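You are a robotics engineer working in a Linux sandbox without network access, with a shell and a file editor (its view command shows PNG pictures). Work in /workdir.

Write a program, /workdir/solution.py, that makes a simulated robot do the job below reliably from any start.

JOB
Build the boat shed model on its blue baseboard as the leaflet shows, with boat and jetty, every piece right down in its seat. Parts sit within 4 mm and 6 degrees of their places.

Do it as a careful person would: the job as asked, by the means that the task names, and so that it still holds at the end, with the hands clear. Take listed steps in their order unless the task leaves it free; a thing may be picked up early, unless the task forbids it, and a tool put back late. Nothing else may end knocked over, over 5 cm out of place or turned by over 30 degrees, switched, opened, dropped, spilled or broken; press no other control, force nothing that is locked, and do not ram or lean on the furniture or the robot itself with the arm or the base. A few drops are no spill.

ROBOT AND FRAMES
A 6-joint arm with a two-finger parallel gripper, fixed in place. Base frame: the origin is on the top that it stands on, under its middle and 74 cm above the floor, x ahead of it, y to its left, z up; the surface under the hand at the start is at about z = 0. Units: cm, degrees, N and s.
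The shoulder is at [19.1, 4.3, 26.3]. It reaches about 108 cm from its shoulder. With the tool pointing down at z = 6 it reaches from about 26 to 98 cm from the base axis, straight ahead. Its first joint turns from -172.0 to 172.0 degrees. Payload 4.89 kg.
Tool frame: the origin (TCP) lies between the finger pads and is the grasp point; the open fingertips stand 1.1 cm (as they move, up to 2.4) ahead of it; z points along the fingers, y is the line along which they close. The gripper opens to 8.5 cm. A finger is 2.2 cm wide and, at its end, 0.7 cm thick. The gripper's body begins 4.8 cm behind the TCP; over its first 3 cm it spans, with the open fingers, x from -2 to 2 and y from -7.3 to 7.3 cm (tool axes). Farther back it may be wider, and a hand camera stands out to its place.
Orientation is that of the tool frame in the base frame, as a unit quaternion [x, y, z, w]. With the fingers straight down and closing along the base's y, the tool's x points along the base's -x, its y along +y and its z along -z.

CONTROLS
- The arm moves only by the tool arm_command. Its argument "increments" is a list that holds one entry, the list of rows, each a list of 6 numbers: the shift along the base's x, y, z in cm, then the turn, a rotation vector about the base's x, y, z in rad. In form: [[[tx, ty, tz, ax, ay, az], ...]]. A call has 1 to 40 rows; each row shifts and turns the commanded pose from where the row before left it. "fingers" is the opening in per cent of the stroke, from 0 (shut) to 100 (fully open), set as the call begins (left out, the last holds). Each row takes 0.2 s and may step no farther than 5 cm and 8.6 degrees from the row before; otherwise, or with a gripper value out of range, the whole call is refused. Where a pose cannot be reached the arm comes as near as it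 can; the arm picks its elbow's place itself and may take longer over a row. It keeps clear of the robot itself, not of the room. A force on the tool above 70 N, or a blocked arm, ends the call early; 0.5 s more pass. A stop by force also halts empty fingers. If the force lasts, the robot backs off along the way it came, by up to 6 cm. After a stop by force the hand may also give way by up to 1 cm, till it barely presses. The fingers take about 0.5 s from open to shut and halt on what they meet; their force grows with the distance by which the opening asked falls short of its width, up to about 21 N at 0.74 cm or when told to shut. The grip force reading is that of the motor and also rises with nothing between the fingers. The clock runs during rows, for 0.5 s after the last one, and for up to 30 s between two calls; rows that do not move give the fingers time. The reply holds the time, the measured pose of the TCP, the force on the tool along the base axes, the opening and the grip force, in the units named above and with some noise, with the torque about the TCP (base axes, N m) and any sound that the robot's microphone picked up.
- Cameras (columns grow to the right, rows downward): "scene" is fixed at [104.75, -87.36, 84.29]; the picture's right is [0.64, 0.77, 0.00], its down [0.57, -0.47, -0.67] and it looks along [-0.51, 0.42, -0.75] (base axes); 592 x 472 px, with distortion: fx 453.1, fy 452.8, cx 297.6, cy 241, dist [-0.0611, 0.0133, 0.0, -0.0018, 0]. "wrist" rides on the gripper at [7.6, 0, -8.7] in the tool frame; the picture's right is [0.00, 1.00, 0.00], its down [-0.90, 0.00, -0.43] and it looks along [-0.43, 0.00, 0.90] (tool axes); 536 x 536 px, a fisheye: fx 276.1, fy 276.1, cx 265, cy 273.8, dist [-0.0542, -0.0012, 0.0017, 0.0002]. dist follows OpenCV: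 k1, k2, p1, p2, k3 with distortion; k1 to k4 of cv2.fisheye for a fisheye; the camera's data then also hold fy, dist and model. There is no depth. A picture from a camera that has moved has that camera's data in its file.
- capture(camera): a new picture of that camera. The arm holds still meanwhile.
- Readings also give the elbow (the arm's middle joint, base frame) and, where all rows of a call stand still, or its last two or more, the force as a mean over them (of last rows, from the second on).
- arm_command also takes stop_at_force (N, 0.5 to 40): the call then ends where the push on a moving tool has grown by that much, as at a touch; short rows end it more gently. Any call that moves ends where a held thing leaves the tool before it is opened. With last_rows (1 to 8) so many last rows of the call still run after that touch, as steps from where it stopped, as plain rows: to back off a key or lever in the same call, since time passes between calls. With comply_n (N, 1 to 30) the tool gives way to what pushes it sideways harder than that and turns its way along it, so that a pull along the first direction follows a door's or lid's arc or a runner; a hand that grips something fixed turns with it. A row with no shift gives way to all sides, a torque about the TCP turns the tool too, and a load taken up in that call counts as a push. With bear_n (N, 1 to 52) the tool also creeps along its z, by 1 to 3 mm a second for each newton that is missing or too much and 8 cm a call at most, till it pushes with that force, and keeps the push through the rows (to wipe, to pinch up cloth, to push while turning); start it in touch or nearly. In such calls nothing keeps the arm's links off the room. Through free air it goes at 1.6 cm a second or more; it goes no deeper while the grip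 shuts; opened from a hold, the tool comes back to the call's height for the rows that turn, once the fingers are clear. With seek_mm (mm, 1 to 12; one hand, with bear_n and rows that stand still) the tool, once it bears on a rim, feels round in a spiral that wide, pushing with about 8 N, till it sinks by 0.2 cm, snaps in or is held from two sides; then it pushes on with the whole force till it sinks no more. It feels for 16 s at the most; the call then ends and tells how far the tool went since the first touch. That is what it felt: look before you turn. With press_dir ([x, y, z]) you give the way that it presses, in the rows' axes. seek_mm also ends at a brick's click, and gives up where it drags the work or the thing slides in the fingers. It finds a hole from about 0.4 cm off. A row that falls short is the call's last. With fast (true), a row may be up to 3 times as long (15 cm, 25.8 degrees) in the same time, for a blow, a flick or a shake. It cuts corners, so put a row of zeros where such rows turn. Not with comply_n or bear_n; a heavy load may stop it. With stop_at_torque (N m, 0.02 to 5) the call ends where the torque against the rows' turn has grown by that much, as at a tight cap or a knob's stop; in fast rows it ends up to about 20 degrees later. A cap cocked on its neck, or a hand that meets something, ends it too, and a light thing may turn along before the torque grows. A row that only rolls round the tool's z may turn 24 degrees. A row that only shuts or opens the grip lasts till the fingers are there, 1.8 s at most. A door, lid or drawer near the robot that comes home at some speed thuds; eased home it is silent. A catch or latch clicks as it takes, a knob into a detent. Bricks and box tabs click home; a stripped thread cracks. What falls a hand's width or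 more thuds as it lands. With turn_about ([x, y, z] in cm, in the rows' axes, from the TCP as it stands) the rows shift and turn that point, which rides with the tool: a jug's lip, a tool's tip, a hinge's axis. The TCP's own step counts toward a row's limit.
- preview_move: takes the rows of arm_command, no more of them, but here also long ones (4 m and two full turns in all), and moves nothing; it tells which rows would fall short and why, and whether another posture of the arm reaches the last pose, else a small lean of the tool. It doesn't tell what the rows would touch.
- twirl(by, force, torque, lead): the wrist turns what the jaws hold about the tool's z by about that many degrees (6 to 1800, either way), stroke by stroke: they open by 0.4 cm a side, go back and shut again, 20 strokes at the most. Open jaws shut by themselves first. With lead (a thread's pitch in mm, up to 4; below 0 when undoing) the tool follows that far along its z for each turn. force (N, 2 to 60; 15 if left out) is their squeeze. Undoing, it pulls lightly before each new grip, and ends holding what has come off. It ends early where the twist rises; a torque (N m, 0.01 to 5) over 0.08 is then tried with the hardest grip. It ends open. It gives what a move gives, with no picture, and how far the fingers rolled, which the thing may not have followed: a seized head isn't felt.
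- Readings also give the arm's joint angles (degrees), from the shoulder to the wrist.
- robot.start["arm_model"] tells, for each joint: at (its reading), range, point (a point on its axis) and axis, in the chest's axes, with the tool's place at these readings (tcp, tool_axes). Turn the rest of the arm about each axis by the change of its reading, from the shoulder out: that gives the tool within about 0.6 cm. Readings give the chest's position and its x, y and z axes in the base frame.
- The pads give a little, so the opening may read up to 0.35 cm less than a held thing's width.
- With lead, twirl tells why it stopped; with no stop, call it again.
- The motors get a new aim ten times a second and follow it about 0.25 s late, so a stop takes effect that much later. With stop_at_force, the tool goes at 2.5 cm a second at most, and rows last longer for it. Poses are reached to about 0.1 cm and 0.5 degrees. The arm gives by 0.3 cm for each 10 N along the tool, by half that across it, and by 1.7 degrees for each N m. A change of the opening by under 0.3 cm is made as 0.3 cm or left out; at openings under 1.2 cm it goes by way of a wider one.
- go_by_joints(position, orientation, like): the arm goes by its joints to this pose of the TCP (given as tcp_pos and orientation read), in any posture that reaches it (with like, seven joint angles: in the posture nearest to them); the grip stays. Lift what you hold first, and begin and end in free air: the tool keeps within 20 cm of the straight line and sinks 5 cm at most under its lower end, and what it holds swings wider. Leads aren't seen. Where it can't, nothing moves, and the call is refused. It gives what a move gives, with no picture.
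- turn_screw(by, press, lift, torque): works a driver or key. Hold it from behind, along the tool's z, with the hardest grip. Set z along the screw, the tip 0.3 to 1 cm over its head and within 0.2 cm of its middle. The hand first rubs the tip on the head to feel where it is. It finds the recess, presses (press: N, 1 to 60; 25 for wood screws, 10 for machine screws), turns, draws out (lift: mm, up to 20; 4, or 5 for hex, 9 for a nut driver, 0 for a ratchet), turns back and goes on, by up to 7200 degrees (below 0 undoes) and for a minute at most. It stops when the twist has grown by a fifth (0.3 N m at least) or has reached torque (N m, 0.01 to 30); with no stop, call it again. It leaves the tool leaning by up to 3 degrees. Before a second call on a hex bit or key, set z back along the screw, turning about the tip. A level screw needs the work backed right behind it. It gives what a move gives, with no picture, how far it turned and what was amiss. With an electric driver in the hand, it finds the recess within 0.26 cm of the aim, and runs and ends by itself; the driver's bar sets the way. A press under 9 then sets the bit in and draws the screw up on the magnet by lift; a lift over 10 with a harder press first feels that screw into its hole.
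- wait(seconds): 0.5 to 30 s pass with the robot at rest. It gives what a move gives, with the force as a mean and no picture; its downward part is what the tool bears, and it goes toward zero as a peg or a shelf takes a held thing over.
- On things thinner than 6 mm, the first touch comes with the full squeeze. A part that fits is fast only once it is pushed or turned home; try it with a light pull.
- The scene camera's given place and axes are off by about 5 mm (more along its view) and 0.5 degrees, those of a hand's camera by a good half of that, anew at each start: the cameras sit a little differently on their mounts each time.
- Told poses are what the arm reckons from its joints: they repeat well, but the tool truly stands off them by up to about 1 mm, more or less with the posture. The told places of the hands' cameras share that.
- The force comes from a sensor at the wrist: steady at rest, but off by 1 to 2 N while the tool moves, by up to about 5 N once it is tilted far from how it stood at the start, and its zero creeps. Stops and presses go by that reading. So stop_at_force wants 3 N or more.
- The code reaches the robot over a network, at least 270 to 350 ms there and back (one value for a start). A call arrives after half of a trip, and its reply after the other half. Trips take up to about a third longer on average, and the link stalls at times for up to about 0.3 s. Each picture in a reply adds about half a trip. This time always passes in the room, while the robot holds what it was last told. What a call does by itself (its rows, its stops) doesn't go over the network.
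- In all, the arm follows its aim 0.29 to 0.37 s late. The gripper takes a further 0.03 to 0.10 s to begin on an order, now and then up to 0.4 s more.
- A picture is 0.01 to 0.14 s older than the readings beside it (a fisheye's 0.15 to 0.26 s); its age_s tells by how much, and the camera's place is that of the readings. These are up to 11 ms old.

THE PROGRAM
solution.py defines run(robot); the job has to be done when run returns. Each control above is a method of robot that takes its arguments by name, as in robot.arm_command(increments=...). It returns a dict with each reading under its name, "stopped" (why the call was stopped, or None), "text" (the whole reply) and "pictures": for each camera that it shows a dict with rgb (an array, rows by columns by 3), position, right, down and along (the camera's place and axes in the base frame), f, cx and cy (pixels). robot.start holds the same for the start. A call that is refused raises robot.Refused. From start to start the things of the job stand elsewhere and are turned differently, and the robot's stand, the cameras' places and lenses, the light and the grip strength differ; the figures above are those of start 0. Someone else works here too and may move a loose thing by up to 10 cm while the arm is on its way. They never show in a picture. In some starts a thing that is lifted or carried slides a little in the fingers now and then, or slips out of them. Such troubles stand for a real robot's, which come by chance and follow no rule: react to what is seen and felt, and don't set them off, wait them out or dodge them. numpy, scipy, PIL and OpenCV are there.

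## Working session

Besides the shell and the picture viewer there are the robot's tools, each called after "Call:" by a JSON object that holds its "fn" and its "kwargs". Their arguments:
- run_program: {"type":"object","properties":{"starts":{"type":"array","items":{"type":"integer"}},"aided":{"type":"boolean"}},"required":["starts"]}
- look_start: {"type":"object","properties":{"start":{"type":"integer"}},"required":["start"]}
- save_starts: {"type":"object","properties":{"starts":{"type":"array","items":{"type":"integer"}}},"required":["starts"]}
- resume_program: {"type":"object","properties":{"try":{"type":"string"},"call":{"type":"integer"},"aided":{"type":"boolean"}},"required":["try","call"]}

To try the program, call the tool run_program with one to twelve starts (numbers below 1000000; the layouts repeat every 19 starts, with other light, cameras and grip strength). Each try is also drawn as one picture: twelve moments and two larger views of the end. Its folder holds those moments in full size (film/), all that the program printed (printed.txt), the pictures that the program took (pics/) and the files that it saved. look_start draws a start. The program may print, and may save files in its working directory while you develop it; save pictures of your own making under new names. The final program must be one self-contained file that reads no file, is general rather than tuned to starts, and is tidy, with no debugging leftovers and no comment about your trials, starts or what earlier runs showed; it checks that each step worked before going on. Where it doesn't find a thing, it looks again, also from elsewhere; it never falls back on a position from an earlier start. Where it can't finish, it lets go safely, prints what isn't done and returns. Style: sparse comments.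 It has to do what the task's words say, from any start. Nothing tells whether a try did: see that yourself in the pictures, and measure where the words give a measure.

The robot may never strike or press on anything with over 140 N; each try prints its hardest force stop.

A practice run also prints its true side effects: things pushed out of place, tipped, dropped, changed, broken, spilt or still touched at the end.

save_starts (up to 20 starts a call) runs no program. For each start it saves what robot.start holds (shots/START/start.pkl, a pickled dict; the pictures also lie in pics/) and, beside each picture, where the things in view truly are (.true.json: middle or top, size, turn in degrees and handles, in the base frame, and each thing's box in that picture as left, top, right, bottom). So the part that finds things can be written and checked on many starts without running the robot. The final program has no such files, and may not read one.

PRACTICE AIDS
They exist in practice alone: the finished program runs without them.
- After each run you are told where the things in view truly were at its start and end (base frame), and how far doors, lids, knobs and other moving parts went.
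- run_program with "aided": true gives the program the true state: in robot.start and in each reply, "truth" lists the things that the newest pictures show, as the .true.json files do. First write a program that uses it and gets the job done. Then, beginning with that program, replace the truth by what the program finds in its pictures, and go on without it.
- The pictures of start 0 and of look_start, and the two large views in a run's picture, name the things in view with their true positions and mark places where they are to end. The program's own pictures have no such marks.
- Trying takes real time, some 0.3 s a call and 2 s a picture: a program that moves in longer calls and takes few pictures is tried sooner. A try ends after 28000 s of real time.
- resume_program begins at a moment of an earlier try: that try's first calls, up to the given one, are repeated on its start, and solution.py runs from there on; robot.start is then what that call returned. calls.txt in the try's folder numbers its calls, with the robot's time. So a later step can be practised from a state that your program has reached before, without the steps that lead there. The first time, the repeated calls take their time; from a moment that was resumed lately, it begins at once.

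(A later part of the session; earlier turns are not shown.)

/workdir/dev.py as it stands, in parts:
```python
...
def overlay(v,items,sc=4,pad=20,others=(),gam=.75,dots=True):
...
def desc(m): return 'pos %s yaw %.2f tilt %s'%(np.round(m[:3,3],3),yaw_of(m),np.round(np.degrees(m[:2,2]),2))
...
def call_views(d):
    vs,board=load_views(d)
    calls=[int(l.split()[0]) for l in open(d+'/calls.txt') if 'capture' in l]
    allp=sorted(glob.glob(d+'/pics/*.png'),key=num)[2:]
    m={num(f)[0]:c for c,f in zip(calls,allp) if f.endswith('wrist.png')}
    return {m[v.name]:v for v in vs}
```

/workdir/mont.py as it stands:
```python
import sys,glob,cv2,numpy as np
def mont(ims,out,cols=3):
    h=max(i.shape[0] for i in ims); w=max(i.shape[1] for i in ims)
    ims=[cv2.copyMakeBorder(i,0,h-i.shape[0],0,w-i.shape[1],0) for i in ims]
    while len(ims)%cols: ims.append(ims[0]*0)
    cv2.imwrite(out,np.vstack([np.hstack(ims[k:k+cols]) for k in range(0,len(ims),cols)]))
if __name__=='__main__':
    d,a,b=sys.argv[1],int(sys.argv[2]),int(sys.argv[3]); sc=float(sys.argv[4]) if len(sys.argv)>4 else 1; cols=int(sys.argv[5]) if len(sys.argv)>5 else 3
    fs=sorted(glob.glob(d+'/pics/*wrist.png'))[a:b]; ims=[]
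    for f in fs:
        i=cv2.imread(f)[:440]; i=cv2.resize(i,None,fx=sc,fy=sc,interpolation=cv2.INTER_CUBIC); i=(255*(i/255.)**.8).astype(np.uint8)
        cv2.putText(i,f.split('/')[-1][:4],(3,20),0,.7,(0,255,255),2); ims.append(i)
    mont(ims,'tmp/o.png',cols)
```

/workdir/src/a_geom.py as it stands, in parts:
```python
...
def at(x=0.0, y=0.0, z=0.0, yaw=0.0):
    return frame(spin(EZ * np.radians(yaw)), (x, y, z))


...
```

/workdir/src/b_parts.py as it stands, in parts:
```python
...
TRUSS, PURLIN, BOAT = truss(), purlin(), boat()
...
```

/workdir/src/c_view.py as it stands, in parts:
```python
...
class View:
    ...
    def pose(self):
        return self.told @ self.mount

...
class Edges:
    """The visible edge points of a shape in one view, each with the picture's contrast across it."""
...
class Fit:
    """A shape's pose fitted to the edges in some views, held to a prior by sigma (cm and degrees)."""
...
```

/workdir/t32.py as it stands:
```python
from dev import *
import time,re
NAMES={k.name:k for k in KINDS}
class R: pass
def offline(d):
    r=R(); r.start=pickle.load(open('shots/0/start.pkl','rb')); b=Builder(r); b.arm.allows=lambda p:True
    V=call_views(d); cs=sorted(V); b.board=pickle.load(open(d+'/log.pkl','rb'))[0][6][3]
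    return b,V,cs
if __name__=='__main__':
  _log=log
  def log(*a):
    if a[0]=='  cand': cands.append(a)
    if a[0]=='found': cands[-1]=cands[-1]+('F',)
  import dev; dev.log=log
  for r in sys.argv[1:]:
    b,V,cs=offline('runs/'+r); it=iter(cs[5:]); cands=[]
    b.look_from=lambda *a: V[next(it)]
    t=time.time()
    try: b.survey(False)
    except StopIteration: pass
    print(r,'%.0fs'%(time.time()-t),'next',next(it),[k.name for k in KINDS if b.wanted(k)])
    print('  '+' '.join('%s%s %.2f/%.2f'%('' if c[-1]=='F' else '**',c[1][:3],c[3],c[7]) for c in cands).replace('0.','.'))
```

Call:
{"fn": "run_program", "kwargs": {"starts": [105,106,107,108,109,110,111,112,113,114,115,104], "aided": true}}

```text
start 105: the program ran to its end; ended at 447 s after 164 calls; force stops 0; side effects: none; picture: runs/031_start105/film.png
truly, at the start (base frame, cm): boat shed baseboard middle [35.2, -48.4, 1.9], turned 133.0 degrees; model post middle [52.6, -75.0, 6.2], turned 135.0 degrees; model post middle [49.2, -71.7, 6.2], turned 135.0 degrees; model post middle [45.9, -68.4, 6.2], turned 135.0 degrees; model post middle [56.0, -71.6, 6.2], turned 135.0 degrees; model post middle [52.6, -68.3, 6.2], turned 135.0 degrees; model post middle [49.3, -65.0, 6.2], turned 135.0 degrees; model window wall middle [65.8, -55.1, 4.7], turned 135.0 degrees; model window wall middle [62.2, -58.7, 4.7], turned 135.0 degrees; model door wall middle [58.7, -62.2, 4.7], turned 135.0 degrees; model rowing boat middle [61.2, -84.2, 1.2], turned -170.0 degrees; model jetty middle [71.7, -69.7, 1.9], turned 136.0 degrees; model wall beam middle [54.7, -37.6, 0.6], turned 128.0 degrees; model wall beam middle [48.9, -41.5, 0.6], turned 128.0 degrees; model roof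 truss middle [19.5, -35.0, 3.8], turned 135.0 degrees; model roof truss middle [15.6, -31.1, 3.8], turned 135.0 degrees
truly, at the end (base frame, cm): boat shed baseboard middle [35.2, -48.4, 1.9], turned 133.0 degrees; model post middle [52.6, -75.0, 6.2], turned 135.0 degrees; model post middle [49.2, -71.7, 6.2], turned 135.0 degrees; model post middle [45.9, -68.4, 6.2], turned 135.0 degrees; model post middle [56.0, -71.6, 6.2], turned 135.0 degrees; model post middle [52.6, -68.3, 6.2], turned 135.0 degrees; model post middle [49.3, -65.0, 6.2], turned 135.0 degrees; model window wall middle [65.8, -55.1, 4.7], turned 135.0 degrees; model window wall middle [62.2, -58.7, 4.7], turned 135.0 degrees; model door wall middle [58.7, -62.2, 4.7], turned 135.0 degrees; model rowing boat middle [61.2, -84.2, 1.2], turned -170.0 degrees; model jetty middle [36.3, -38.8, 2.9], turned 133.0 degrees; model wall beam middle [54.7, -37.6, 0.6], turned 128.0 degrees; model wall beam middle [48.9, -41.5, 0.6], turned 128.0 degrees; model roof truss middle [19.5, -35.0, 3.8], turned 135.0 degrees; model roof truss middle [15.6, -31.1, 3.8], turned 135.0 degrees
Stopped: no boat was found.
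Not in place: boat (1), door wall (1), window wall (2), post (6), beam (2), truss (3), purlin (3)

start 106: the program ran to its end; ended at 1386 s after 632 calls; force stops 0; side effects: none; picture: runs/031_start106/film.png
truly, at the start (base frame, cm): boat shed baseboard middle [32.5, -48.9, 1.9], turned 139.0 degrees; model post middle [52.6, -75.0, 6.2], turned 135.0 degrees; model post middle [49.2, -71.7, 6.2], turned 135.0 degrees; model post middle [45.9, -68.4, 6.2], turned 135.0 degrees; model post middle [56.0, -71.6, 6.2], turned 135.0 degrees; model post middle [52.6, -68.3, 6.2], turned 135.0 degrees; model post middle [49.3, -65.0, 6.2], turned 135.0 degrees; model window wall middle [65.8, -55.1, 4.7], turned 135.0 degrees; model window wall middle [62.2, -58.7, 4.7], turned 135.0 degrees; model door wall middle [58.7, -62.2, 4.7], turned 135.0 degrees; model rowing boat middle [65.5, -84.4, 1.2], turned -62.0 degrees; model jetty middle [75.8, -74.6, 1.9], turned 72.0 degrees; model wall beam middle [50.6, -31.4, 0.6], turned 134.0 degrees; model wall beam middle [45.3, -40.6, 0.6], turned 134.0 degrees; model roof truss middle [19.5, -35.0, 3.8], turned 135.0 degrees; model roof truss middle [15.6, -31.1, 3.8], turned 135.0 degrees
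truly, at the end (base frame, cm): boat shed baseboard middle [32.5, -48.9, 1.9], turned 139.0 degrees; model post middle [27.2, -39.7, 6.8], turned 139.0 degrees; model post middle [42.4, -52.8, 6.8], turned 49.0 degrees; model post middle [27.0, -55.4, 6.8], turned 139.0 degrees; model post middle [34.8, -46.3, 6.8], turned 139.0 degrees; model post middle [34.5, -61.9, 6.8], turned 139.0 degrees; model window wall middle [30.7, -58.6, 6.0], turned 140.0 degrees; model door wall middle [38.4, -57.3, 6.0], turned 49.0 degrees; model rowing boat middle [28.3, -48.6, 4.2], turned 139.0 degrees; model jetty middle [32.7, -39.3, 2.9], turned 139.0 degrees; model wall beam middle [34.8, -46.3, 11.1], turned 139.0 degrees; model wall beam middle [26.9, -55.4, 11.1], turned 139.0 degrees; model roof truss middle [38.4, -57.4, 15.0], turned 139.0 degrees; model roof truss middle [30.9, -50.8, 15.0], turned 139.0 degrees; model roof truss middle [23.3, -44.3, 15.0], turned 139.0 degrees; model roof beam middle [30.9, -50.9, 18.0], turned -41.0 degrees
#526 the purlin slipped out of the fingers
#565 the purlin slipped out of the fingers
The boat shed is built.

start 107: the program ran to its end; ended at 1235 s after 570 calls; force stops 0; side effects: none; picture: runs/031_start107/film.png
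truly, at the start (base frame, cm): boat shed baseboard middle [37.0, -51.2, 1.9], turned 124.0 degrees; model post middle [52.5, -75.0, 6.2], turned 135.0 degrees; model post middle [49.2, -71.7, 6.2], turned 135.0 degrees; model post middle [45.9, -68.4, 6.2], turned 135.0 degrees; model post middle [55.9, -71.6, 6.2], turned 135.0 degrees; model post middle [52.6, -68.3, 6.2], turned 135.0 degrees; model post middle [49.3, -65.0, 6.2], turned 135.0 degrees; model window wall middle [65.8, -55.2, 4.7], turned 135.0 degrees; model window wall middle [62.2, -58.7, 4.7], turned 135.0 degrees; model door wall middle [58.7, -62.2, 4.7], turned 135.0 degrees; model rowing boat middle [65.5, -76.8, 1.2], turned -142.0 degrees; model jetty middle [80.4, -75.3, 1.9], turned -104.0 degrees; model wall beam middle [52.5, -34.7, 0.6], turned 135.0 degrees; model wall beam middle [46.7, -34.7, 0.6], turned 138.0 degrees; model roof truss middle [19.4, -35.0, 3.8], turned 135.0 degrees; model roof truss middle [15.6, -31.1, 3.8], turned 135.0 degrees
truly, at the end (base frame, cm): boat shed baseboard middle [37.0, -51.2, 1.9], turned 124.0 degrees; model post middle [34.3, -40.9, 6.8], turned 124.0 degrees; model post middle [45.5, -57.6, 6.8], turned 34.0 degrees; model post middle [29.9, -55.9, 6.8], turned 124.0 degrees; model post middle [39.9, -49.3, 6.8], turned -146.0 degrees; model post middle [24.3, -47.6, 6.8], turned 124.0 degrees; model post middle [35.5, -64.2, 6.8], turned 124.0 degrees; model window wall middle [27.1, -51.8, 6.0], turned 124.0 degrees; model window wall middle [32.7, -60.1, 6.0], turned 124.0 degrees; model door wall middle [40.5, -60.9, 6.0], turned 34.0 degrees; model rowing boat middle [33.0, -49.8, 4.2], turned 124.0 degrees; model jetty middle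 [39.7, -41.9, 2.9], turned -56.0 degrees; model wall beam middle [39.9, -49.2, 11.1], turned -56.0 degrees; model wall beam middle [29.9, -55.9, 11.1], turned 124.0 degrees; model roof truss middle [40.5, -60.9, 15.0], turned 124.0 degrees; model roof truss middle [34.9, -52.6, 15.0], turned 124.0 degrees
The boat shed is built.

start 108: the program ran to its end; ended at 1531 s after 697 calls; force stops 0; side effects: none; picture: runs/031_start108/film.png
truly, at the start (base frame, cm): boat shed baseboard middle [38.8, -50.7, 1.9], turned 132.0 degrees; model post middle [52.5, -75.0, 6.2], turned 135.0 degrees; model post middle [49.2, -71.7, 6.2], turned 135.0 degrees; model post middle [45.9, -68.4, 6.2], turned 135.0 degrees; model post middle [55.9, -71.6, 6.2], turned 135.0 degrees; model post middle [52.6, -68.3, 6.2], turned 135.0 degrees; model post middle [49.3, -65.0, 6.2], turned 135.0 degrees; model window wall middle [65.8, -55.2, 4.7], turned 135.0 degrees; model window wall middle [62.2, -58.7, 4.7], turned 135.0 degrees; model door wall middle [58.7, -62.2, 4.7], turned 135.0 degrees; model rowing boat middle [67.4, -83.2, 1.2], turned 55.0 degrees; model jetty middle [74.4, -69.1, 1.9], turned 124.0 degrees; model wall beam middle [51.0, -34.0, 0.6], turned 129.0 degrees; model wall beam middle [47.1, -37.8, 0.6], turned 135.0 degrees; model roof truss middle [19.4, -35.0, 3.8], turned 135.0 degrees; model roof truss middle [15.6, -31.1, 3.8], turned 135.0 degrees
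truly, at the end (base frame, cm): boat shed baseboard middle [38.8, -50.7, 1.9], turned 132.0 degrees; model post middle [34.8, -40.9, 6.8], turned 132.0 degrees; model post middle [48.1, -55.9, 6.8], turned 42.0 degrees; model post middle [32.5, -56.4, 6.8], turned 132.0 degrees; model post middle [41.4, -48.4, 6.8], turned 132.0 degrees; model post middle [25.8, -48.9, 6.8], turned 132.0 degrees; model window wall middle [29.1, -52.6, 6.0], turned 132.0 degrees; model window wall middle [35.8, -60.1, 6.0], turned 132.0 degrees; model door wall middle [43.6, -59.9, 6.0], turned 42.0 degrees; model rowing boat middle [34.7, -49.8, 4.2], turned 132.0 degrees; model jetty middle [40.2, -41.1, 2.9], turned 131.0 degrees; model wall beam middle [41.5, -48.4, 11.1], turned 132.0 degrees; model wall beam middle [32.5, -56.4, 11.1], turned 132.0 degrees; model roof truss middle [43.6, -59.9, 15.0], turned 132.0 degrees; model roof truss middle [36.9, -52.4, 15.0], turned 132.0 degrees; model roof truss middle [30.3, -44.9, 15.0], turned 132.0 degrees
#87 the boat had to be pushed nearer
#506 the purlin slipped out of the fingers
The boat shed is built.

start 109: the program ran to its end; ended at 1379 s after 637 calls; force stops 0; side effects: none; picture: runs/031_start109/film.png
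truly, at the start (base frame, cm): boat shed baseboard middle [38.6, -50.5, 1.9], turned 135.0 degrees; model post middle [52.6, -75.0, 6.2], turned 135.0 degrees; model post middle [49.2, -71.7, 6.2], turned 135.0 degrees; model post middle [45.9, -68.4, 6.2], turned 135.0 degrees; model post middle [56.0, -71.6, 6.2], turned 135.0 degrees; model post middle [52.6, -68.3, 6.2], turned 135.0 degrees; model post middle [49.3, -65.0, 6.2], turned 135.0 degrees; model window wall middle [65.8, -55.1, 4.7], turned 135.0 degrees; model window wall middle [62.2, -58.7, 4.7], turned 135.0 degrees; model door wall middle [58.7, -62.2, 4.7], turned 135.0 degrees; model rowing boat middle [63.9, -82.7, 1.2], turned 107.0 degrees; model jetty middle [73.8, -76.2, 1.9], turned -14.0 degrees; model wall beam middle [52.5, -37.1, 0.6], turned 131.0 degrees; model wall beam middle [45.8, -37.1, 0.6], turned 135.0 degrees; model roof truss middle [19.5, -35.0, 3.8], turned 135.0 degrees; model roof truss middle [15.6, -31.1, 3.8], turned 135.0 degrees
truly, at the end (base frame, cm): boat shed baseboard middle [38.6, -50.5, 1.9], turned 135.0 degrees; model post middle [33.9, -41.0, 6.8], turned 135.0 degrees; model post middle [48.2, -55.1, 6.8], turned 45.0 degrees; model post middle [32.6, -56.6, 6.8], turned 135.0 degrees; model post middle [41.1, -48.0, 6.8], turned 135.0 degrees; model post middle [25.5, -49.5, 6.8], turned 135.0 degrees; model post middle [39.7, -63.6, 6.8], turned 135.0 degrees; model window wall middle [29.1, -53.1, 6.0], turned 135.0 degrees; model window wall middle [36.2, -60.1, 6.0], turned 135.0 degrees; model door wall middle [44.0, -59.3, 6.0], turned 45.0 degrees; model rowing boat middle [34.4, -49.9, 4.2], turned 135.0 degrees; model jetty middle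 [39.4, -40.9, 2.9], turned 135.0 degrees; model wall beam middle [41.1, -48.0, 11.1], turned 135.0 degrees; model wall beam middle [32.6, -56.6, 11.1], turned 135.0 degrees; model roof truss middle [44.0, -59.4, 15.0], turned 136.0 degrees; model roof truss middle [36.8, -52.3, 15.0], turned 135.0 degrees
#496 the purlin slipped out of the fingers
The boat shed is built.

start 110: the program ran to its end; ended at 1279 s after 596 calls; force stops 0; side effects: none; picture: runs/031_start110/film.png
truly, at the start (base frame, cm): boat shed baseboard middle [32.0, -49.7, 1.9], turned 134.0 degrees; model post middle [52.6, -75.0, 6.2], turned 135.0 degrees; model post middle [49.2, -71.7, 6.2], turned 135.0 degrees; model post middle [45.9, -68.4, 6.2], turned 135.0 degrees; model post middle [56.0, -71.6, 6.2], turned 135.0 degrees; model post middle [52.6, -68.3, 6.2], turned 135.0 degrees; model post middle [49.3, -65.0, 6.2], turned 135.0 degrees; model window wall middle [65.8, -55.1, 4.7], turned 135.0 degrees; model window wall middle [62.2, -58.7, 4.7], turned 135.0 degrees; model door wall middle [58.7, -62.2, 4.7], turned 135.0 degrees; model rowing boat middle [63.1, -80.3, 1.2], turned 88.0 degrees; model jetty middle [78.5, -70.4, 1.9], turned -11.0 degrees; model wall beam middle [65.2, -45.3, 0.6], turned 134.0 degrees; model wall beam middle [51.0, -40.7, 0.6], turned 130.0 degrees; model roof truss middle [19.5, -35.0, 3.8], turned 135.0 degrees; model roof truss middle [15.6, -31.1, 3.8], turned 135.0 degrees
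truly, at the end (base frame, cm): boat shed baseboard middle [32.0, -49.7, 1.9], turned 134.0 degrees; model post middle [27.5, -40.1, 6.8], turned 134.0 degrees; model post middle [41.5, -54.4, 6.8], turned 44.0 degrees; model post middle [26.0, -55.7, 6.8], turned 134.0 degrees; model post middle [34.5, -47.3, 6.8], turned 134.0 degrees; model post middle [18.9, -48.5, 6.8], turned -46.0 degrees; model post middle [33.0, -62.8, 6.8], turned 134.0 degrees; model window wall middle [22.5, -52.1, 6.0], turned 135.0 degrees; model window wall middle [29.5, -59.2, 6.0], turned 134.0 degrees; model door wall middle [37.3, -58.6, 6.0], turned 44.0 degrees; model rowing boat middle [27.9, -49.0, 4.2], turned 134.0 degrees; model jetty middle [33.0, -40.1, 2.9], turned -45.0 degrees; model wall beam middle [34.5, -47.3, 11.1], turned 134.0 degrees; model wall beam middle [25.9, -55.7, 11.1], turned 134.0 degrees; model roof truss middle [37.3, -58.6, 15.0], turned 135.0 degrees; model roof truss middle [30.2, -51.5, 15.0], turned 135.0 degrees
The boat shed is built.

start 111: the program ran to its end; ended at 1272 s after 601 calls; force stops 0; side effects: none; picture: runs/031_start111/film.png
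truly, at the start (base frame, cm): boat shed baseboard middle [34.5, -50.2, 1.9], turned 143.0 degrees; model post middle [52.6, -75.0, 6.2], turned 135.0 degrees; model post middle [49.2, -71.7, 6.2], turned 135.0 degrees; model post middle [45.9, -68.4, 6.2], turned 135.0 degrees; model post middle [56.0, -71.6, 6.2], turned 135.0 degrees; model post middle [52.6, -68.3, 6.2], turned 135.0 degrees; model post middle [49.3, -65.0, 6.2], turned 135.0 degrees; model window wall middle [65.8, -55.1, 4.7], turned 135.0 degrees; model window wall middle [62.2, -58.7, 4.7], turned 135.0 degrees; model door wall middle [58.7, -62.2, 4.7], turned 135.0 degrees; model rowing boat middle [67.7, -82.8, 1.2], turned -147.0 degrees; model jetty middle [71.9, -68.4, 1.9], turned 46.0 degrees; model wall beam middle [50.8, -32.9, 0.6], turned 131.0 degrees; model wall beam middle [45.9, -37.4, 0.6], turned 144.0 degrees; model roof truss middle [19.5, -35.0, 3.8], turned 135.0 degrees; model roof truss middle [15.6, -31.1, 3.8], turned 135.0 degrees
truly, at the end (base frame, cm): boat shed baseboard middle [34.5, -50.2, 1.9], turned 143.0 degrees; model post middle [28.6, -41.3, 6.8], turned 143.0 degrees; model post middle [44.5, -53.5, 6.8], turned 53.0 degrees; model post middle [29.3, -56.9, 6.8], turned 143.0 degrees; model post middle [36.6, -47.4, 6.8], turned 143.0 degrees; model post middle [37.3, -63.0, 6.8], turned 143.0 degrees; model window wall middle [25.3, -53.9, 6.0], turned 143.0 degrees; model window wall middle [33.3, -60.0, 6.0], turned 143.0 degrees; model door wall middle [40.9, -58.2, 6.0], turned 53.0 degrees; model rowing boat middle [30.2, -50.1, 4.2], turned 143.0 degrees; model jetty middle [34.0, -40.6, 2.9], turned 142.0 degrees; model wall beam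 middle [36.6, -47.4, 11.1], turned 143.0 degrees; model wall beam middle [29.3, -57.0, 11.1], turned 143.0 degrees; model roof truss middle [40.9, -58.2, 15.0], turned 143.0 degrees; model roof truss middle [33.0, -52.2, 15.0], turned 143.0 degrees; model roof truss middle [25.0, -46.1, 15.0], turned 143.0 degrees
#101 the boat had to be pushed nearer
The boat shed is built.

start 112: the program ran to its end; ended at 1504 s after 686 calls; force stops 0; side effects: none; picture: runs/031_start112/film.png
truly, at the start (base frame, cm): boat shed baseboard middle [34.7, -49.0, 1.9], turned 138.0 degrees; model post middle [52.6, -75.0, 6.2], turned 135.0 degrees; model post middle [49.2, -71.7, 6.2], turned 135.0 degrees; model post middle [45.9, -68.4, 6.2], turned 135.0 degrees; model post middle [56.0, -71.6, 6.2], turned 135.0 degrees; model post middle [52.6, -68.3, 6.2], turned 135.0 degrees; model post middle [49.3, -65.0, 6.2], turned 135.0 degrees; model window wall middle [65.8, -55.1, 4.7], turned 135.0 degrees; model window wall middle [62.2, -58.7, 4.7], turned 135.0 degrees; model door wall middle [58.7, -62.2, 4.7], turned 135.0 degrees; model rowing boat middle [55.4, -89.1, 1.2], turned 92.0 degrees; model jetty middle [69.4, -77.8, 1.9], turned -167.0 degrees; model wall beam middle [57.1, -39.1, 0.6], turned -32.0 degrees; model wall beam middle [45.0, -38.2, 0.6], turned 127.0 degrees; model roof truss middle [19.5, -35.0, 3.8], turned 135.0 degrees; model roof truss middle [15.6, -31.1, 3.8], turned 135.0 degrees
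truly, at the end (base frame, cm): boat shed baseboard middle [34.7, -49.0, 1.9], turned 138.0 degrees; model post middle [29.6, -39.7, 6.8], turned 138.0 degrees; model post middle [44.4, -53.2, 6.8], turned 48.0 degrees; model post middle [37.0, -46.5, 6.8], turned -132.0 degrees; model post middle [36.3, -62.1, 6.8], turned 138.0 degrees; model window wall middle [25.2, -52.0, 6.0], turned 138.0 degrees; model window wall middle [32.6, -58.7, 6.0], turned 138.0 degrees; model door wall middle [40.3, -57.6, 6.0], turned 47.0 degrees; model rowing boat middle [30.5, -48.6, 4.2], turned 138.0 degrees; model jetty middle [35.1, -39.4, 2.9], turned 138.0 degrees; model wall beam middle [37.0, -46.5, 11.1], turned -42.0 degrees; model wall beam middle [28.9, -55.4, 11.1], turned 138.0 degrees; model roof truss middle [40.4, -57.6, 15.0], turned 138.0 degrees; model roof truss middle [33.0, -50.9, 15.0], turned 137.0 degrees; model roof truss middle [25.6, -44.2, 15.0], turned 138.0 degrees; model roof beam middle [29.9, -54.3, 15.2], turned 138.0 degrees
#64 the jetty slipped out of the fingers
#457 the truss slipped out of the fingers
The boat shed is built.

start 113: the program ran to its end; ended at 1141 s after 545 calls; force stops 0; side effects: none; picture: runs/031_start113/film.png
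truly, at the start (base frame, cm): boat shed baseboard middle [35.1, -50.8, 1.9], turned 127.0 degrees; model post middle [52.5, -75.0, 6.2], turned 135.0 degrees; model post middle [49.2, -71.7, 6.2], turned 135.0 degrees; model post middle [45.9, -68.4, 6.2], turned 135.0 degrees; model post middle [55.9, -71.6, 6.2], turned 135.0 degrees; model post middle [52.6, -68.3, 6.2], turned 135.0 degrees; model post middle [49.3, -65.0, 6.2], turned 135.0 degrees; model window wall middle [65.8, -55.2, 4.7], turned 135.0 degrees; model window wall middle [62.2, -58.7, 4.7], turned 135.0 degrees; model door wall middle [58.7, -62.2, 4.7], turned 135.0 degrees; model rowing boat middle [45.5, -88.0, 1.2], turned -174.0 degrees; model jetty middle [68.5, -74.6, 1.9], turned 177.0 degrees; model wall beam middle [54.7, -40.5, 0.6], turned 135.0 degrees; model wall beam middle [45.3, -38.1, 0.6], turned 127.0 degrees; model roof truss middle [19.4, -35.0, 3.8], turned 135.0 degrees; model roof truss middle [15.6, -31.1, 3.8], turned 135.0 degrees
truly, at the end (base frame, cm): boat shed baseboard middle [35.1, -50.8, 1.9], turned 127.0 degrees; model post middle [31.8, -40.7, 6.8], turned 127.0 degrees; model post middle [43.9, -56.6, 6.8], turned 37.0 degrees; model post middle [37.8, -48.6, 6.8], turned -143.0 degrees; model post middle [22.2, -48.0, 6.8], turned -53.0 degrees; model window wall middle [25.2, -51.9, 6.0], turned 127.0 degrees; model window wall middle [31.3, -59.9, 6.0], turned 127.0 degrees; model door wall middle [39.1, -60.2, 6.0], turned 37.0 degrees; model rowing boat middle [31.0, -49.6, 4.2], turned 127.0 degrees; model jetty middle [37.2, -41.3, 2.9], turned -52.0 degrees; model wall beam middle [37.8, -48.7, 11.1], turned 127.0 degrees; model wall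 beam middle [28.3, -56.0, 11.1], turned 127.0 degrees; model roof truss middle [39.1, -60.3, 15.0], turned 127.0 degrees; model roof truss middle [33.1, -52.3, 15.0], turned 127.0 degrees; model roof truss middle [27.0, -44.4, 15.0], turned 127.0 degrees; model roof beam middle [33.1, -52.4, 18.0], turned -53.0 degrees
The boat shed is built.

start 114: the program ran to its end; ended at 1268 s after 572 calls; force stops 0; side effects: none; picture: runs/031_start114/film.png
truly, at the start (base frame, cm): boat shed baseboard middle [35.9, -50.8, 1.9], turned 128.0 degrees; model post middle [52.6, -75.0, 6.2], turned 135.0 degrees; model post middle [49.2, -71.7, 6.2], turned 135.0 degrees; model post middle [45.9, -68.4, 6.2], turned 135.0 degrees; model post middle [56.0, -71.6, 6.2], turned 135.0 degrees; model post middle [52.6, -68.3, 6.2], turned 135.0 degrees; model post middle [49.3, -65.0, 6.2], turned 135.0 degrees; model window wall middle [65.8, -55.1, 4.7], turned 135.0 degrees; model window wall middle [62.2, -58.7, 4.7], turned 135.0 degrees; model door wall middle [58.7, -62.2, 4.7], turned 135.0 degrees; model rowing boat middle [57.1, -81.1, 1.2], turned 32.0 degrees; model jetty middle [68.8, -73.6, 1.9], turned -7.0 degrees; model wall beam middle [51.6, -33.8, 0.6], turned 132.0 degrees; model wall beam middle [47.8, -36.8, 0.6], turned 132.0 degrees; model roof truss middle [19.5, -35.0, 3.8], turned 135.0 degrees; model roof truss middle [15.6, -31.1, 3.8], turned 135.0 degrees
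truly, at the end (base frame, cm): boat shed baseboard middle [35.9, -50.8, 1.9], turned 128.0 degrees; model post middle [32.6, -40.7, 6.8], turned 128.0 degrees; model post middle [44.8, -56.6, 6.8], turned 38.0 degrees; model post middle [29.2, -56.0, 6.8], turned 128.0 degrees; model post middle [38.7, -48.7, 6.8], turned -142.0 degrees; model post middle [23.1, -48.1, 6.8], turned -52.0 degrees; model post middle [35.3, -63.9, 6.8], turned 128.0 degrees; model window wall middle [26.1, -52.1, 6.0], turned 128.0 degrees; model window wall middle [32.2, -59.9, 6.0], turned 128.0 degrees; model door wall middle [40.1, -60.3, 6.0], turned 38.0 degrees; model rowing boat middle [31.8, -49.7, 4.2], turned 128.0 degrees; model jetty middle [38.0, -41.4, 2.9], turned 128.0 degrees; model wall beam middle [38.7, -48.7, 11.1], turned 128.0 degrees; model wall beam middle [29.1, -56.0, 11.1], turned 127.0 degrees; model roof truss middle [40.0, -60.3, 15.0], turned 128.0 degrees; model roof truss middle [33.9, -52.4, 15.0], turned 128.0 degrees
#510 the purlin is not where it was
The boat shed is built.

start 115: the program ran to its end; ended at 1198 s after 553 calls; force stops 0; side effects: none; picture: runs/031_start115/film.png
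truly, at the start (base frame, cm): boat shed baseboard middle [35.3, -51.2, 1.9], turned 137.0 degrees; model post middle [52.6, -75.0, 6.2], turned 135.0 degrees; model post middle [49.2, -71.7, 6.2], turned 135.0 degrees; model post middle [45.9, -68.4, 6.2], turned 135.0 degrees; model post middle [56.0, -71.6, 6.2], turned 135.0 degrees; model post middle [52.6, -68.3, 6.2], turned 135.0 degrees; model post middle [49.3, -65.0, 6.2], turned 135.0 degrees; model window wall middle [65.8, -55.1, 4.7], turned 135.0 degrees; model window wall middle [62.2, -58.7, 4.7], turned 135.0 degrees; model door wall middle [58.7, -62.2, 4.7], turned 135.0 degrees; model rowing boat middle [55.3, -86.8, 1.2], turned -51.0 degrees; model jetty middle [69.7, -81.9, 1.9], turned -99.0 degrees; model wall beam middle [56.2, -40.5, 0.6], turned 138.0 degrees; model wall beam middle [43.3, -37.8, 0.6], turned 126.0 degrees; model roof truss middle [19.5, -35.0, 3.8], turned 135.0 degrees; model roof truss middle [15.6, -31.1, 3.8], turned 135.0 degrees
truly, at the end (base frame, cm): boat shed baseboard middle [35.3, -51.2, 1.9], turned 137.0 degrees; model post middle [29.4, -57.4, 6.8], turned 137.0 degrees; model post middle [37.7, -48.6, 6.8], turned 137.0 degrees; model post middle [22.2, -50.5, 6.8], turned 137.0 degrees; model post middle [36.7, -64.2, 6.8], turned 137.0 degrees; model window wall middle [25.8, -53.9, 6.0], turned 137.0 degrees; model window wall middle [33.1, -60.8, 6.0], turned 137.0 degrees; model door wall middle [40.9, -59.9, 6.0], turned 47.0 degrees; model rowing boat middle [31.0, -50.6, 4.2], turned 137.0 degrees; model jetty middle [35.8, -41.5, 2.9], turned -43.0 degrees; model wall beam middle [37.7, -48.6, 11.1], turned 137.0 degrees; model wall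 beam middle [29.4, -57.4, 11.1], turned 137.0 degrees; model roof truss middle [40.9, -59.8, 15.0], turned 136.0 degrees; model roof truss middle [33.6, -53.0, 15.0], turned 137.0 degrees; model roof truss middle [26.3, -46.2, 15.0], turned 137.0 degrees; model roof beam middle [30.5, -56.3, 15.2], turned -43.0 degrees
#420 the purlin is not where it was
The boat shed is built.

start 104: the program ran to its end; ended at 1270 s after 567 calls; force stops 0; side effects: none; picture: runs/031_start104/film.png
truly, at the start (base frame, cm): boat shed baseboard middle [34.9, -49.8, 1.9], turned 143.0 degrees; model post middle [52.6, -75.0, 6.2], turned 135.0 degrees; model post middle [49.2, -71.7, 6.2], turned 135.0 degrees; model post middle [45.9, -68.4, 6.2], turned 135.0 degrees; model post middle [56.0, -71.6, 6.2], turned 135.0 degrees; model post middle [52.6, -68.3, 6.2], turned 135.0 degrees; model post middle [49.3, -65.0, 6.2], turned 135.0 degrees; model window wall middle [65.8, -55.1, 4.7], turned 135.0 degrees; model window wall middle [62.2, -58.7, 4.7], turned 135.0 degrees; model door wall middle [58.7, -62.2, 4.7], turned 135.0 degrees; model rowing boat middle [70.8, -82.7, 1.2], turned -43.0 degrees; model jetty middle [75.6, -70.7, 1.9], turned 33.0 degrees; model wall beam middle [55.8, -39.0, 0.6], turned 138.0 degrees; model wall beam middle [45.1, -36.5, 0.6], turned 134.0 degrees; model roof truss middle [19.5, -35.0, 3.8], turned 135.0 degrees; model roof truss middle [15.6, -31.1, 3.8], turned 135.0 degrees
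truly, at the end (base frame, cm): boat shed baseboard middle [34.9, -49.8, 1.9], turned 143.0 degrees; model post middle [29.0, -41.0, 6.8], turned 143.0 degrees; model post middle [45.0, -53.0, 6.8], turned 53.0 degrees; model post middle [29.8, -56.6, 6.8], turned 143.0 degrees; model post middle [37.0, -47.0, 6.8], turned 143.0 degrees; model post middle [21.8, -50.5, 6.8], turned 143.0 degrees; model post middle [37.8, -62.6, 6.8], turned 143.0 degrees; model window wall middle [25.8, -53.5, 6.0], turned 143.0 degrees; model window wall middle [33.8, -59.6, 6.0], turned 143.0 degrees; model door wall middle [41.4, -57.8, 6.0], turned 53.0 degrees; model rowing boat middle [30.7, -49.7, 4.2], turned 143.0 degrees; model jetty middle [34.4, -40.1, 2.9], turned -37.0 degrees; model wall beam middle [37.0, -47.0, 11.1], turned 143.0 degrees; model wall beam middle [29.8, -56.6, 11.1], turned 143.0 degrees; model roof truss middle [41.4, -57.7, 15.0], turned 143.0 degrees; model roof truss middle [33.4, -51.7, 15.0], turned 143.0 degrees
#471 the purlin is not where it was
The boat shed is built.
```

```bash
cd /workdir; grep -n "boat\|TROUBLE\|calib" runs/031_start105/log.txt | cut -c1-170 | head -40; ls runs/031_start105/pics | head -70 | tr '\n' ' '; cat dev.py st.py t60.py
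```

```text
2:  30 #16 calib fits [1.   0.99 1.   1.  ]
3:  31 #16 calib [35.21 -48.51 3.03 | yaw 133.6 tilt 0.0 0.1] 0.12 [-0.24  0.43  0.35  0.   -0.    0.  ]
41: 123 #38   cand boat [61.05 -84.27 0.13 | yaw -170.1 tilt -0.0 0.0] 0.58 1476 [0.47 0.61] 0.84 0.96
48: 169 #60   cand boat [61.05 -84.27 0.07 | yaw -170.3 tilt 0.0 0.0] 0.60 1250 [0.53 0.62] 0.85 1.00
73: 303 #122   cand boat [61.01 -84.31 0.10 | yaw -169.0 tilt -0.1 -0.0] 0.60 1468 [0.63 0.61] 0.85 1.00
74: 358 #144   cand boat [61.10 -84.27 0.06 | yaw -169.9 tilt -0.0 0.0] 0.56 1249 [0.35 0.6 ] 0.87 0.84
000_scene.json 000_scene.png 000_wrist.json 000_wrist.png 001_scene.json 001_scene.png 004_wrist.json 004_wrist.png 009_wrist.json 009_wrist.png 013_wrist.json 013_wrist.png 017_wrist.json 017_wrist.png 021_wrist.json 021_wrist.png 025_wrist.json 025_wrist.png 029_wrist.json 029_wrist.png 033_wrist.json 033_wrist.png 036_wrist.json 036_wrist.png 040_wrist.json 040_wrist.png 045_wrist.json 045_wrist.png 049_wrist.json 049_wrist.png 053_wrist.json 053_wrist.png 057_wrist.json 057_wrist.png 061_wrist.json 061_wrist.png 064_wrist.json 064_wrist.png 068_wrist.json 068_wrist.png 072_wrist.json 072_wrist.png 077_wrist.json 077_wrist.png 081_wrist.json 081_wrist.png 085_wrist.json 085_wrist.png 090_wrist.json 090_wrist.png 095_wrist.json 095_wrist.png 100_wrist.json 100_wrist.png 105_wrist.json 105_wrist.png 113_wrist.json 113_wrist.png 116_wrist.json 116_wrist.png 122_wrist.json 122_wrist.png 125_wrist.json 125_wrist.png 129_wrist.json 129_wrist.png 132_wrist.json 132_wrist.png 136_wrist.json 136_wrist.png import json,glob,pickle,sys,os
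src="".join(open(f).read() for f in sorted(glob.glob("/workdir/src/*.py")))
log=lambda *a: print(*[("%.2f"%x if isinstance(x,(float,np.floating)) else desc(x) if isinstance(x,np.ndarray) and x.shape==(4,4) else x) for x in a])
exec(compile(src,'core','exec'))
np.set_printoptions(precision=3,suppress=True,linewidth=160)
from mont import mont
def pic(png):
    p=json.load(open(png[:-4]+'.json')); p['rgb']=cv2.imread(png)[:,:,::-1].copy(); return p
def overlay(v,items,sc=4,pad=20,others=(),gam=.75,dots=True):
    es=[Edges(v,s,p,others) for s,p in items]; es=[e for e in es if e.count]
    uv=np.vstack([e.uv for e in es]); lo=np.maximum(uv.min(0)-pad,0).astype(int); hi=np.minimum(uv.max(0)+pad,v.size).astype(int)
    im=v.img[lo[1]:hi[1],lo[0]:hi[0],::-1]; im=(255*(im/255)**gam).astype(np.uint8)
    if sc>20: sc=sc/max(im.shape[:2])
    im=cv2.resize(im,None,fx=sc,fy=sc,interpolation=cv2.INTER_CUBIC)
    for e in es if dots else ():
        f,w=e.peaks(np.zeros(e.count),1.5)
        for u,ff,ww in zip(e.uv,f,w):
            q=((u-lo+.5)*sc-.5)*16
            cv2.circle(im,(int(q[0]),int(q[1])),20,(0,255,0) if (ww>.2 and abs(ff)<.8) else (255,0,255),-1,cv2.LINE_AA,4)
    return im
def desc(m): return 'pos %s yaw %.2f tilt %s'%(np.round(m[:3,3],3),yaw_of(m),np.round(np.degrees(m[:2,2]),2))
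def gridded(v,F,xr,yr,res,step=1,gam=.75):
    xs=np.arange(xr[0],xr[1],res); ys=np.arange(yr[1],yr[0],-res)
    P=apply(F,np.stack(np.broadcast_arrays(xs[None,:],ys[:,None],0.),-1)); uv=v.project(P).astype(np.float32)
    im=cv2.remap(v.img,uv[...,0],uv[...,1],cv2.INTER_CUBIC).clip(0,255)[:,:,::-1]; im=(255*(im/255.)**gam).astype(np.uint8).copy()
    for x in np.arange(np.ceil(xr[0]),xr[1],step):
        for y in np.arange(np.ceil(yr[0]),yr[1],step):
            cv2.circle(im,(int(round((x-xr[0])/res)),int(round((yr[1]-y)/res))),1,(0,0,255) if (x%5 or y%5) else (0,255,255),-1)
        cv2.putText(im,'%g'%x,(int((x-xr[0])/res)-8,12),0,.4,(255,255,255),1)
    for y in np.arange(np.ceil(yr[0]),yr[1],step): cv2.putText(im,'%g'%y,(2,int((yr[1]-y)/res)+4),0,.4,(255,255,255),1)
    return im
XZ=frame(np.array([[1,0,0],[0,0,-1],[0,1,0.]]))
num=lambda f:(int(os.path.basename(f).split('_')[0]),f)
class _B: parts=[]; board=None; board_near=Builder.board_near
near_board=_B().board_near
def load_views(d,recal=True):
    log,mount,board=pickle.load(open(d+'/log.pkl','rb'))[:3]
    fs=sorted(glob.glob(d+'/pics/*wrist.png'),key=num)[1:]
    vs=[]
    for f,(p,g,*more) in zip(fs,log):
        v=View(pic(f),mount,[(hand_shape(round(g,1)),p)]); v.tool=p; v.more=more; v.name=num(f)[0]; vs.append(v)
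    if recal and len(log[0])>3 and os.path.exists(d+"/log.txt"):
        mount[:]=np.eye(4); calibrate(vs[1:5],[near_board(v,log[1][3]).pose for v in vs[1:5]],BOARD,mount)
    return vs,board
def call_views(d):
    vs,board=load_views(d)
    calls=[int(l.split()[0]) for l in open(d+'/calls.txt') if 'capture' in l]
    allp=sorted(glob.glob(d+'/pics/*.png'),key=num)[2:]
    m={num(f)[0]:c for c,f in zip(calls,allp) if f.endswith('wrist.png')}
    return {m[v.name]:v for v in vs}
from t32 import *
import dev
def state(d,call,V=None,table=True):
    """builder as it was at a capture call"""
    r=R(); r.start=pickle.load(open('shots/0/start.pkl','rb')); b=Builder(r); b.arm.allows=lambda p:True
    V=V or call_views(d); v=V[call]; hold,b.board,parts,racks=v.more
    b.arm.pose=b.arm.aim=v.tool; b.arm.mount=v.mount
    for name,pose,step,seat,held in parts:
        p=Part(NAMES[name],pose); p.step,p.seat=step,seat; b.parts.append(p)
        if held: b.held,b.hold,b.gripped=p,hold,hold
    ks=[k for k in KINDS if k.rack for _ in range(sum(s is k for s,_ in STEPS))]
    b.racks=[(k.rack,m) for k,m in zip(ks,racks)]
    cs=sorted(V)
    if table:
        vs=[V[c] for c in cs[5:12]]; area=around(V[cs[6]].more[1][:3,3],62)
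        b.table=Table(vs,area,b.arm.shoulder); b.furniture.append((PARTITION,b.table.back)); b.find_leaflet(vs,area)
    return b,V
from st import *
d='runs/'+sys.argv[1]
V=call_views(d)
ims=[]
for c in map(int,sys.argv[2:]):
    v=V[c]
    im=v.img[:440,:,::-1]; im=(255*(im/255)**.75).astype(np.uint8); im=cv2.resize(im,None,fx=1.15,fy=1.15,interpolation=cv2.INTER_CUBIC)
    cv2.putText(im,str(c),(3,20),0,.7,(0,255,255),2); ims.append(im)
mont(ims,'tmp/o.png',3)
```

View /workdir/runs/031_start105/film.png

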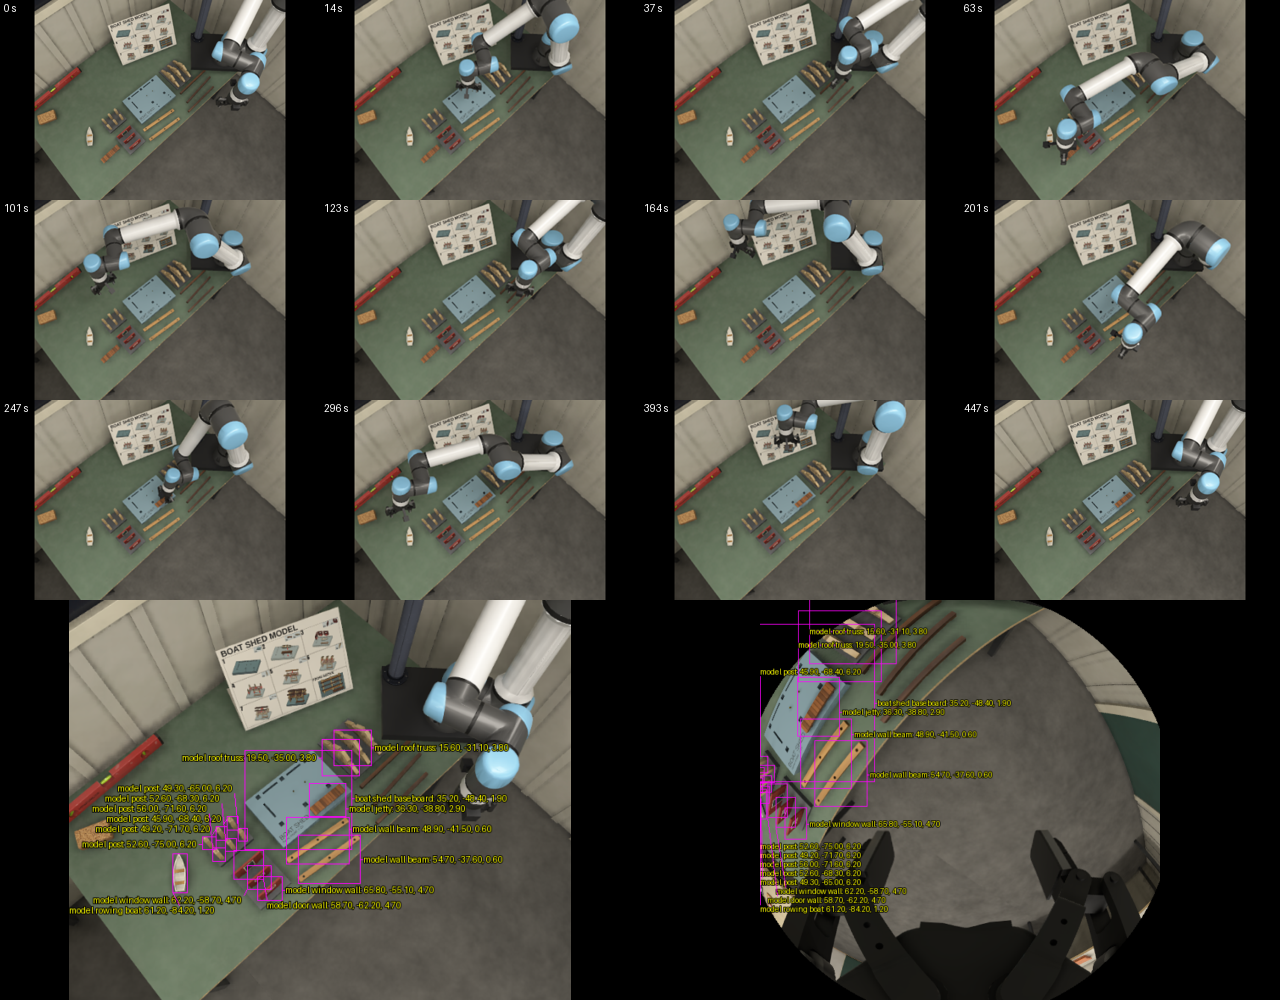

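```bash
cd /workdir && cat > t76.py <<'EOF'
from st import *
d='runs/'+sys.argv[1]
V=call_views(d); cs=sorted(V)
x,y,yaw=map(float,sys.argv[2:5])
vs=[V[c] for c in cs[5:12]]
f=Fit(vs,BOAT,at(x,y,0,yaw),(1,1,.08,.2,.2,10),(),(0.8,0.8,0,0,0,5))
print(desc(f.pose),f.score,f.count)
ims=[]
for c in cs[5:19]:
    v=V[c]
    e=Edges(v,BOAT,f.pose)
    if e.count>60:
        g=Fit([v],BOAT,f.pose,(1,1,.08,.2,.2,10),(),(0.8,0.8,0,0,0,5))
        h=Fit([v],BOAT,f.pose,(1e-3,)*6)
        print(c,'%.0f'%np.linalg.norm(v.pose[:3,3]-f.pose[:3,3]),desc(g.pose),'%.2f %.2f'%(g.score,h.score),g.count)
        ims+=[overlay(v,[(BOAT,f.pose)],380,8),overlay(v,[(BOAT,f.pose)],380,8,dots=False)]
mont(ims[:12],'tmp/o.png',4)
EOF
python3 t76.py 031_start105 61.1 -84.2 -170
```

```text
pos [ 60.662 -84.385   0.086] yaw -168.55 tilt [-0.04 -0.01] 0.512752826523681 1626
22 78 pos [ 60.767 -83.905   0.083] yaw -171.95 tilt [-0.04 -0.01] 0.59 0.45 332
28 46 pos [ 61.419 -84.289   0.112] yaw -169.77 tilt [-0.05  0.03] 0.80 0.55 346
31 41 pos [ 61.077 -84.409   0.05 ] yaw -170.00 tilt [-0.1  -0.01] 0.66 0.39 358
35 38 pos [ 60.647 -84.267   0.058] yaw -171.55 tilt [-0.01 -0.01] 0.60 0.60 261
38 44 pos [ 60.802 -84.306   0.087] yaw -168.75 tilt [-0.04  0.01] 0.59 0.52 346
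41 40 pos [ 61.074 -84.278   0.052] yaw -170.11 tilt [-0.06 -0.01] 0.64 0.48 346
44 53 pos [ 60.633 -84.361   0.085] yaw -168.61 tilt [-0.04 -0.  ] 0.56 0.56 346
50 79 pos [ 60.635 -84.254   0.085] yaw -167.44 tilt [-0.04 -0.01] 0.50 0.52 294
53 69 pos [ 61.422 -84.307   0.087] yaw -167.91 tilt [-0.04 -0.01] 0.92 0.85 101
56 47 pos [ 60.639 -84.036   0.086] yaw -164.73 tilt [-0.03 -0.02] 0.44 0.54 196
60 52 pos [ 60.597 -84.37    0.086] yaw -169.46 tilt [-0.04 -0.02] 0.50 0.47 181
```

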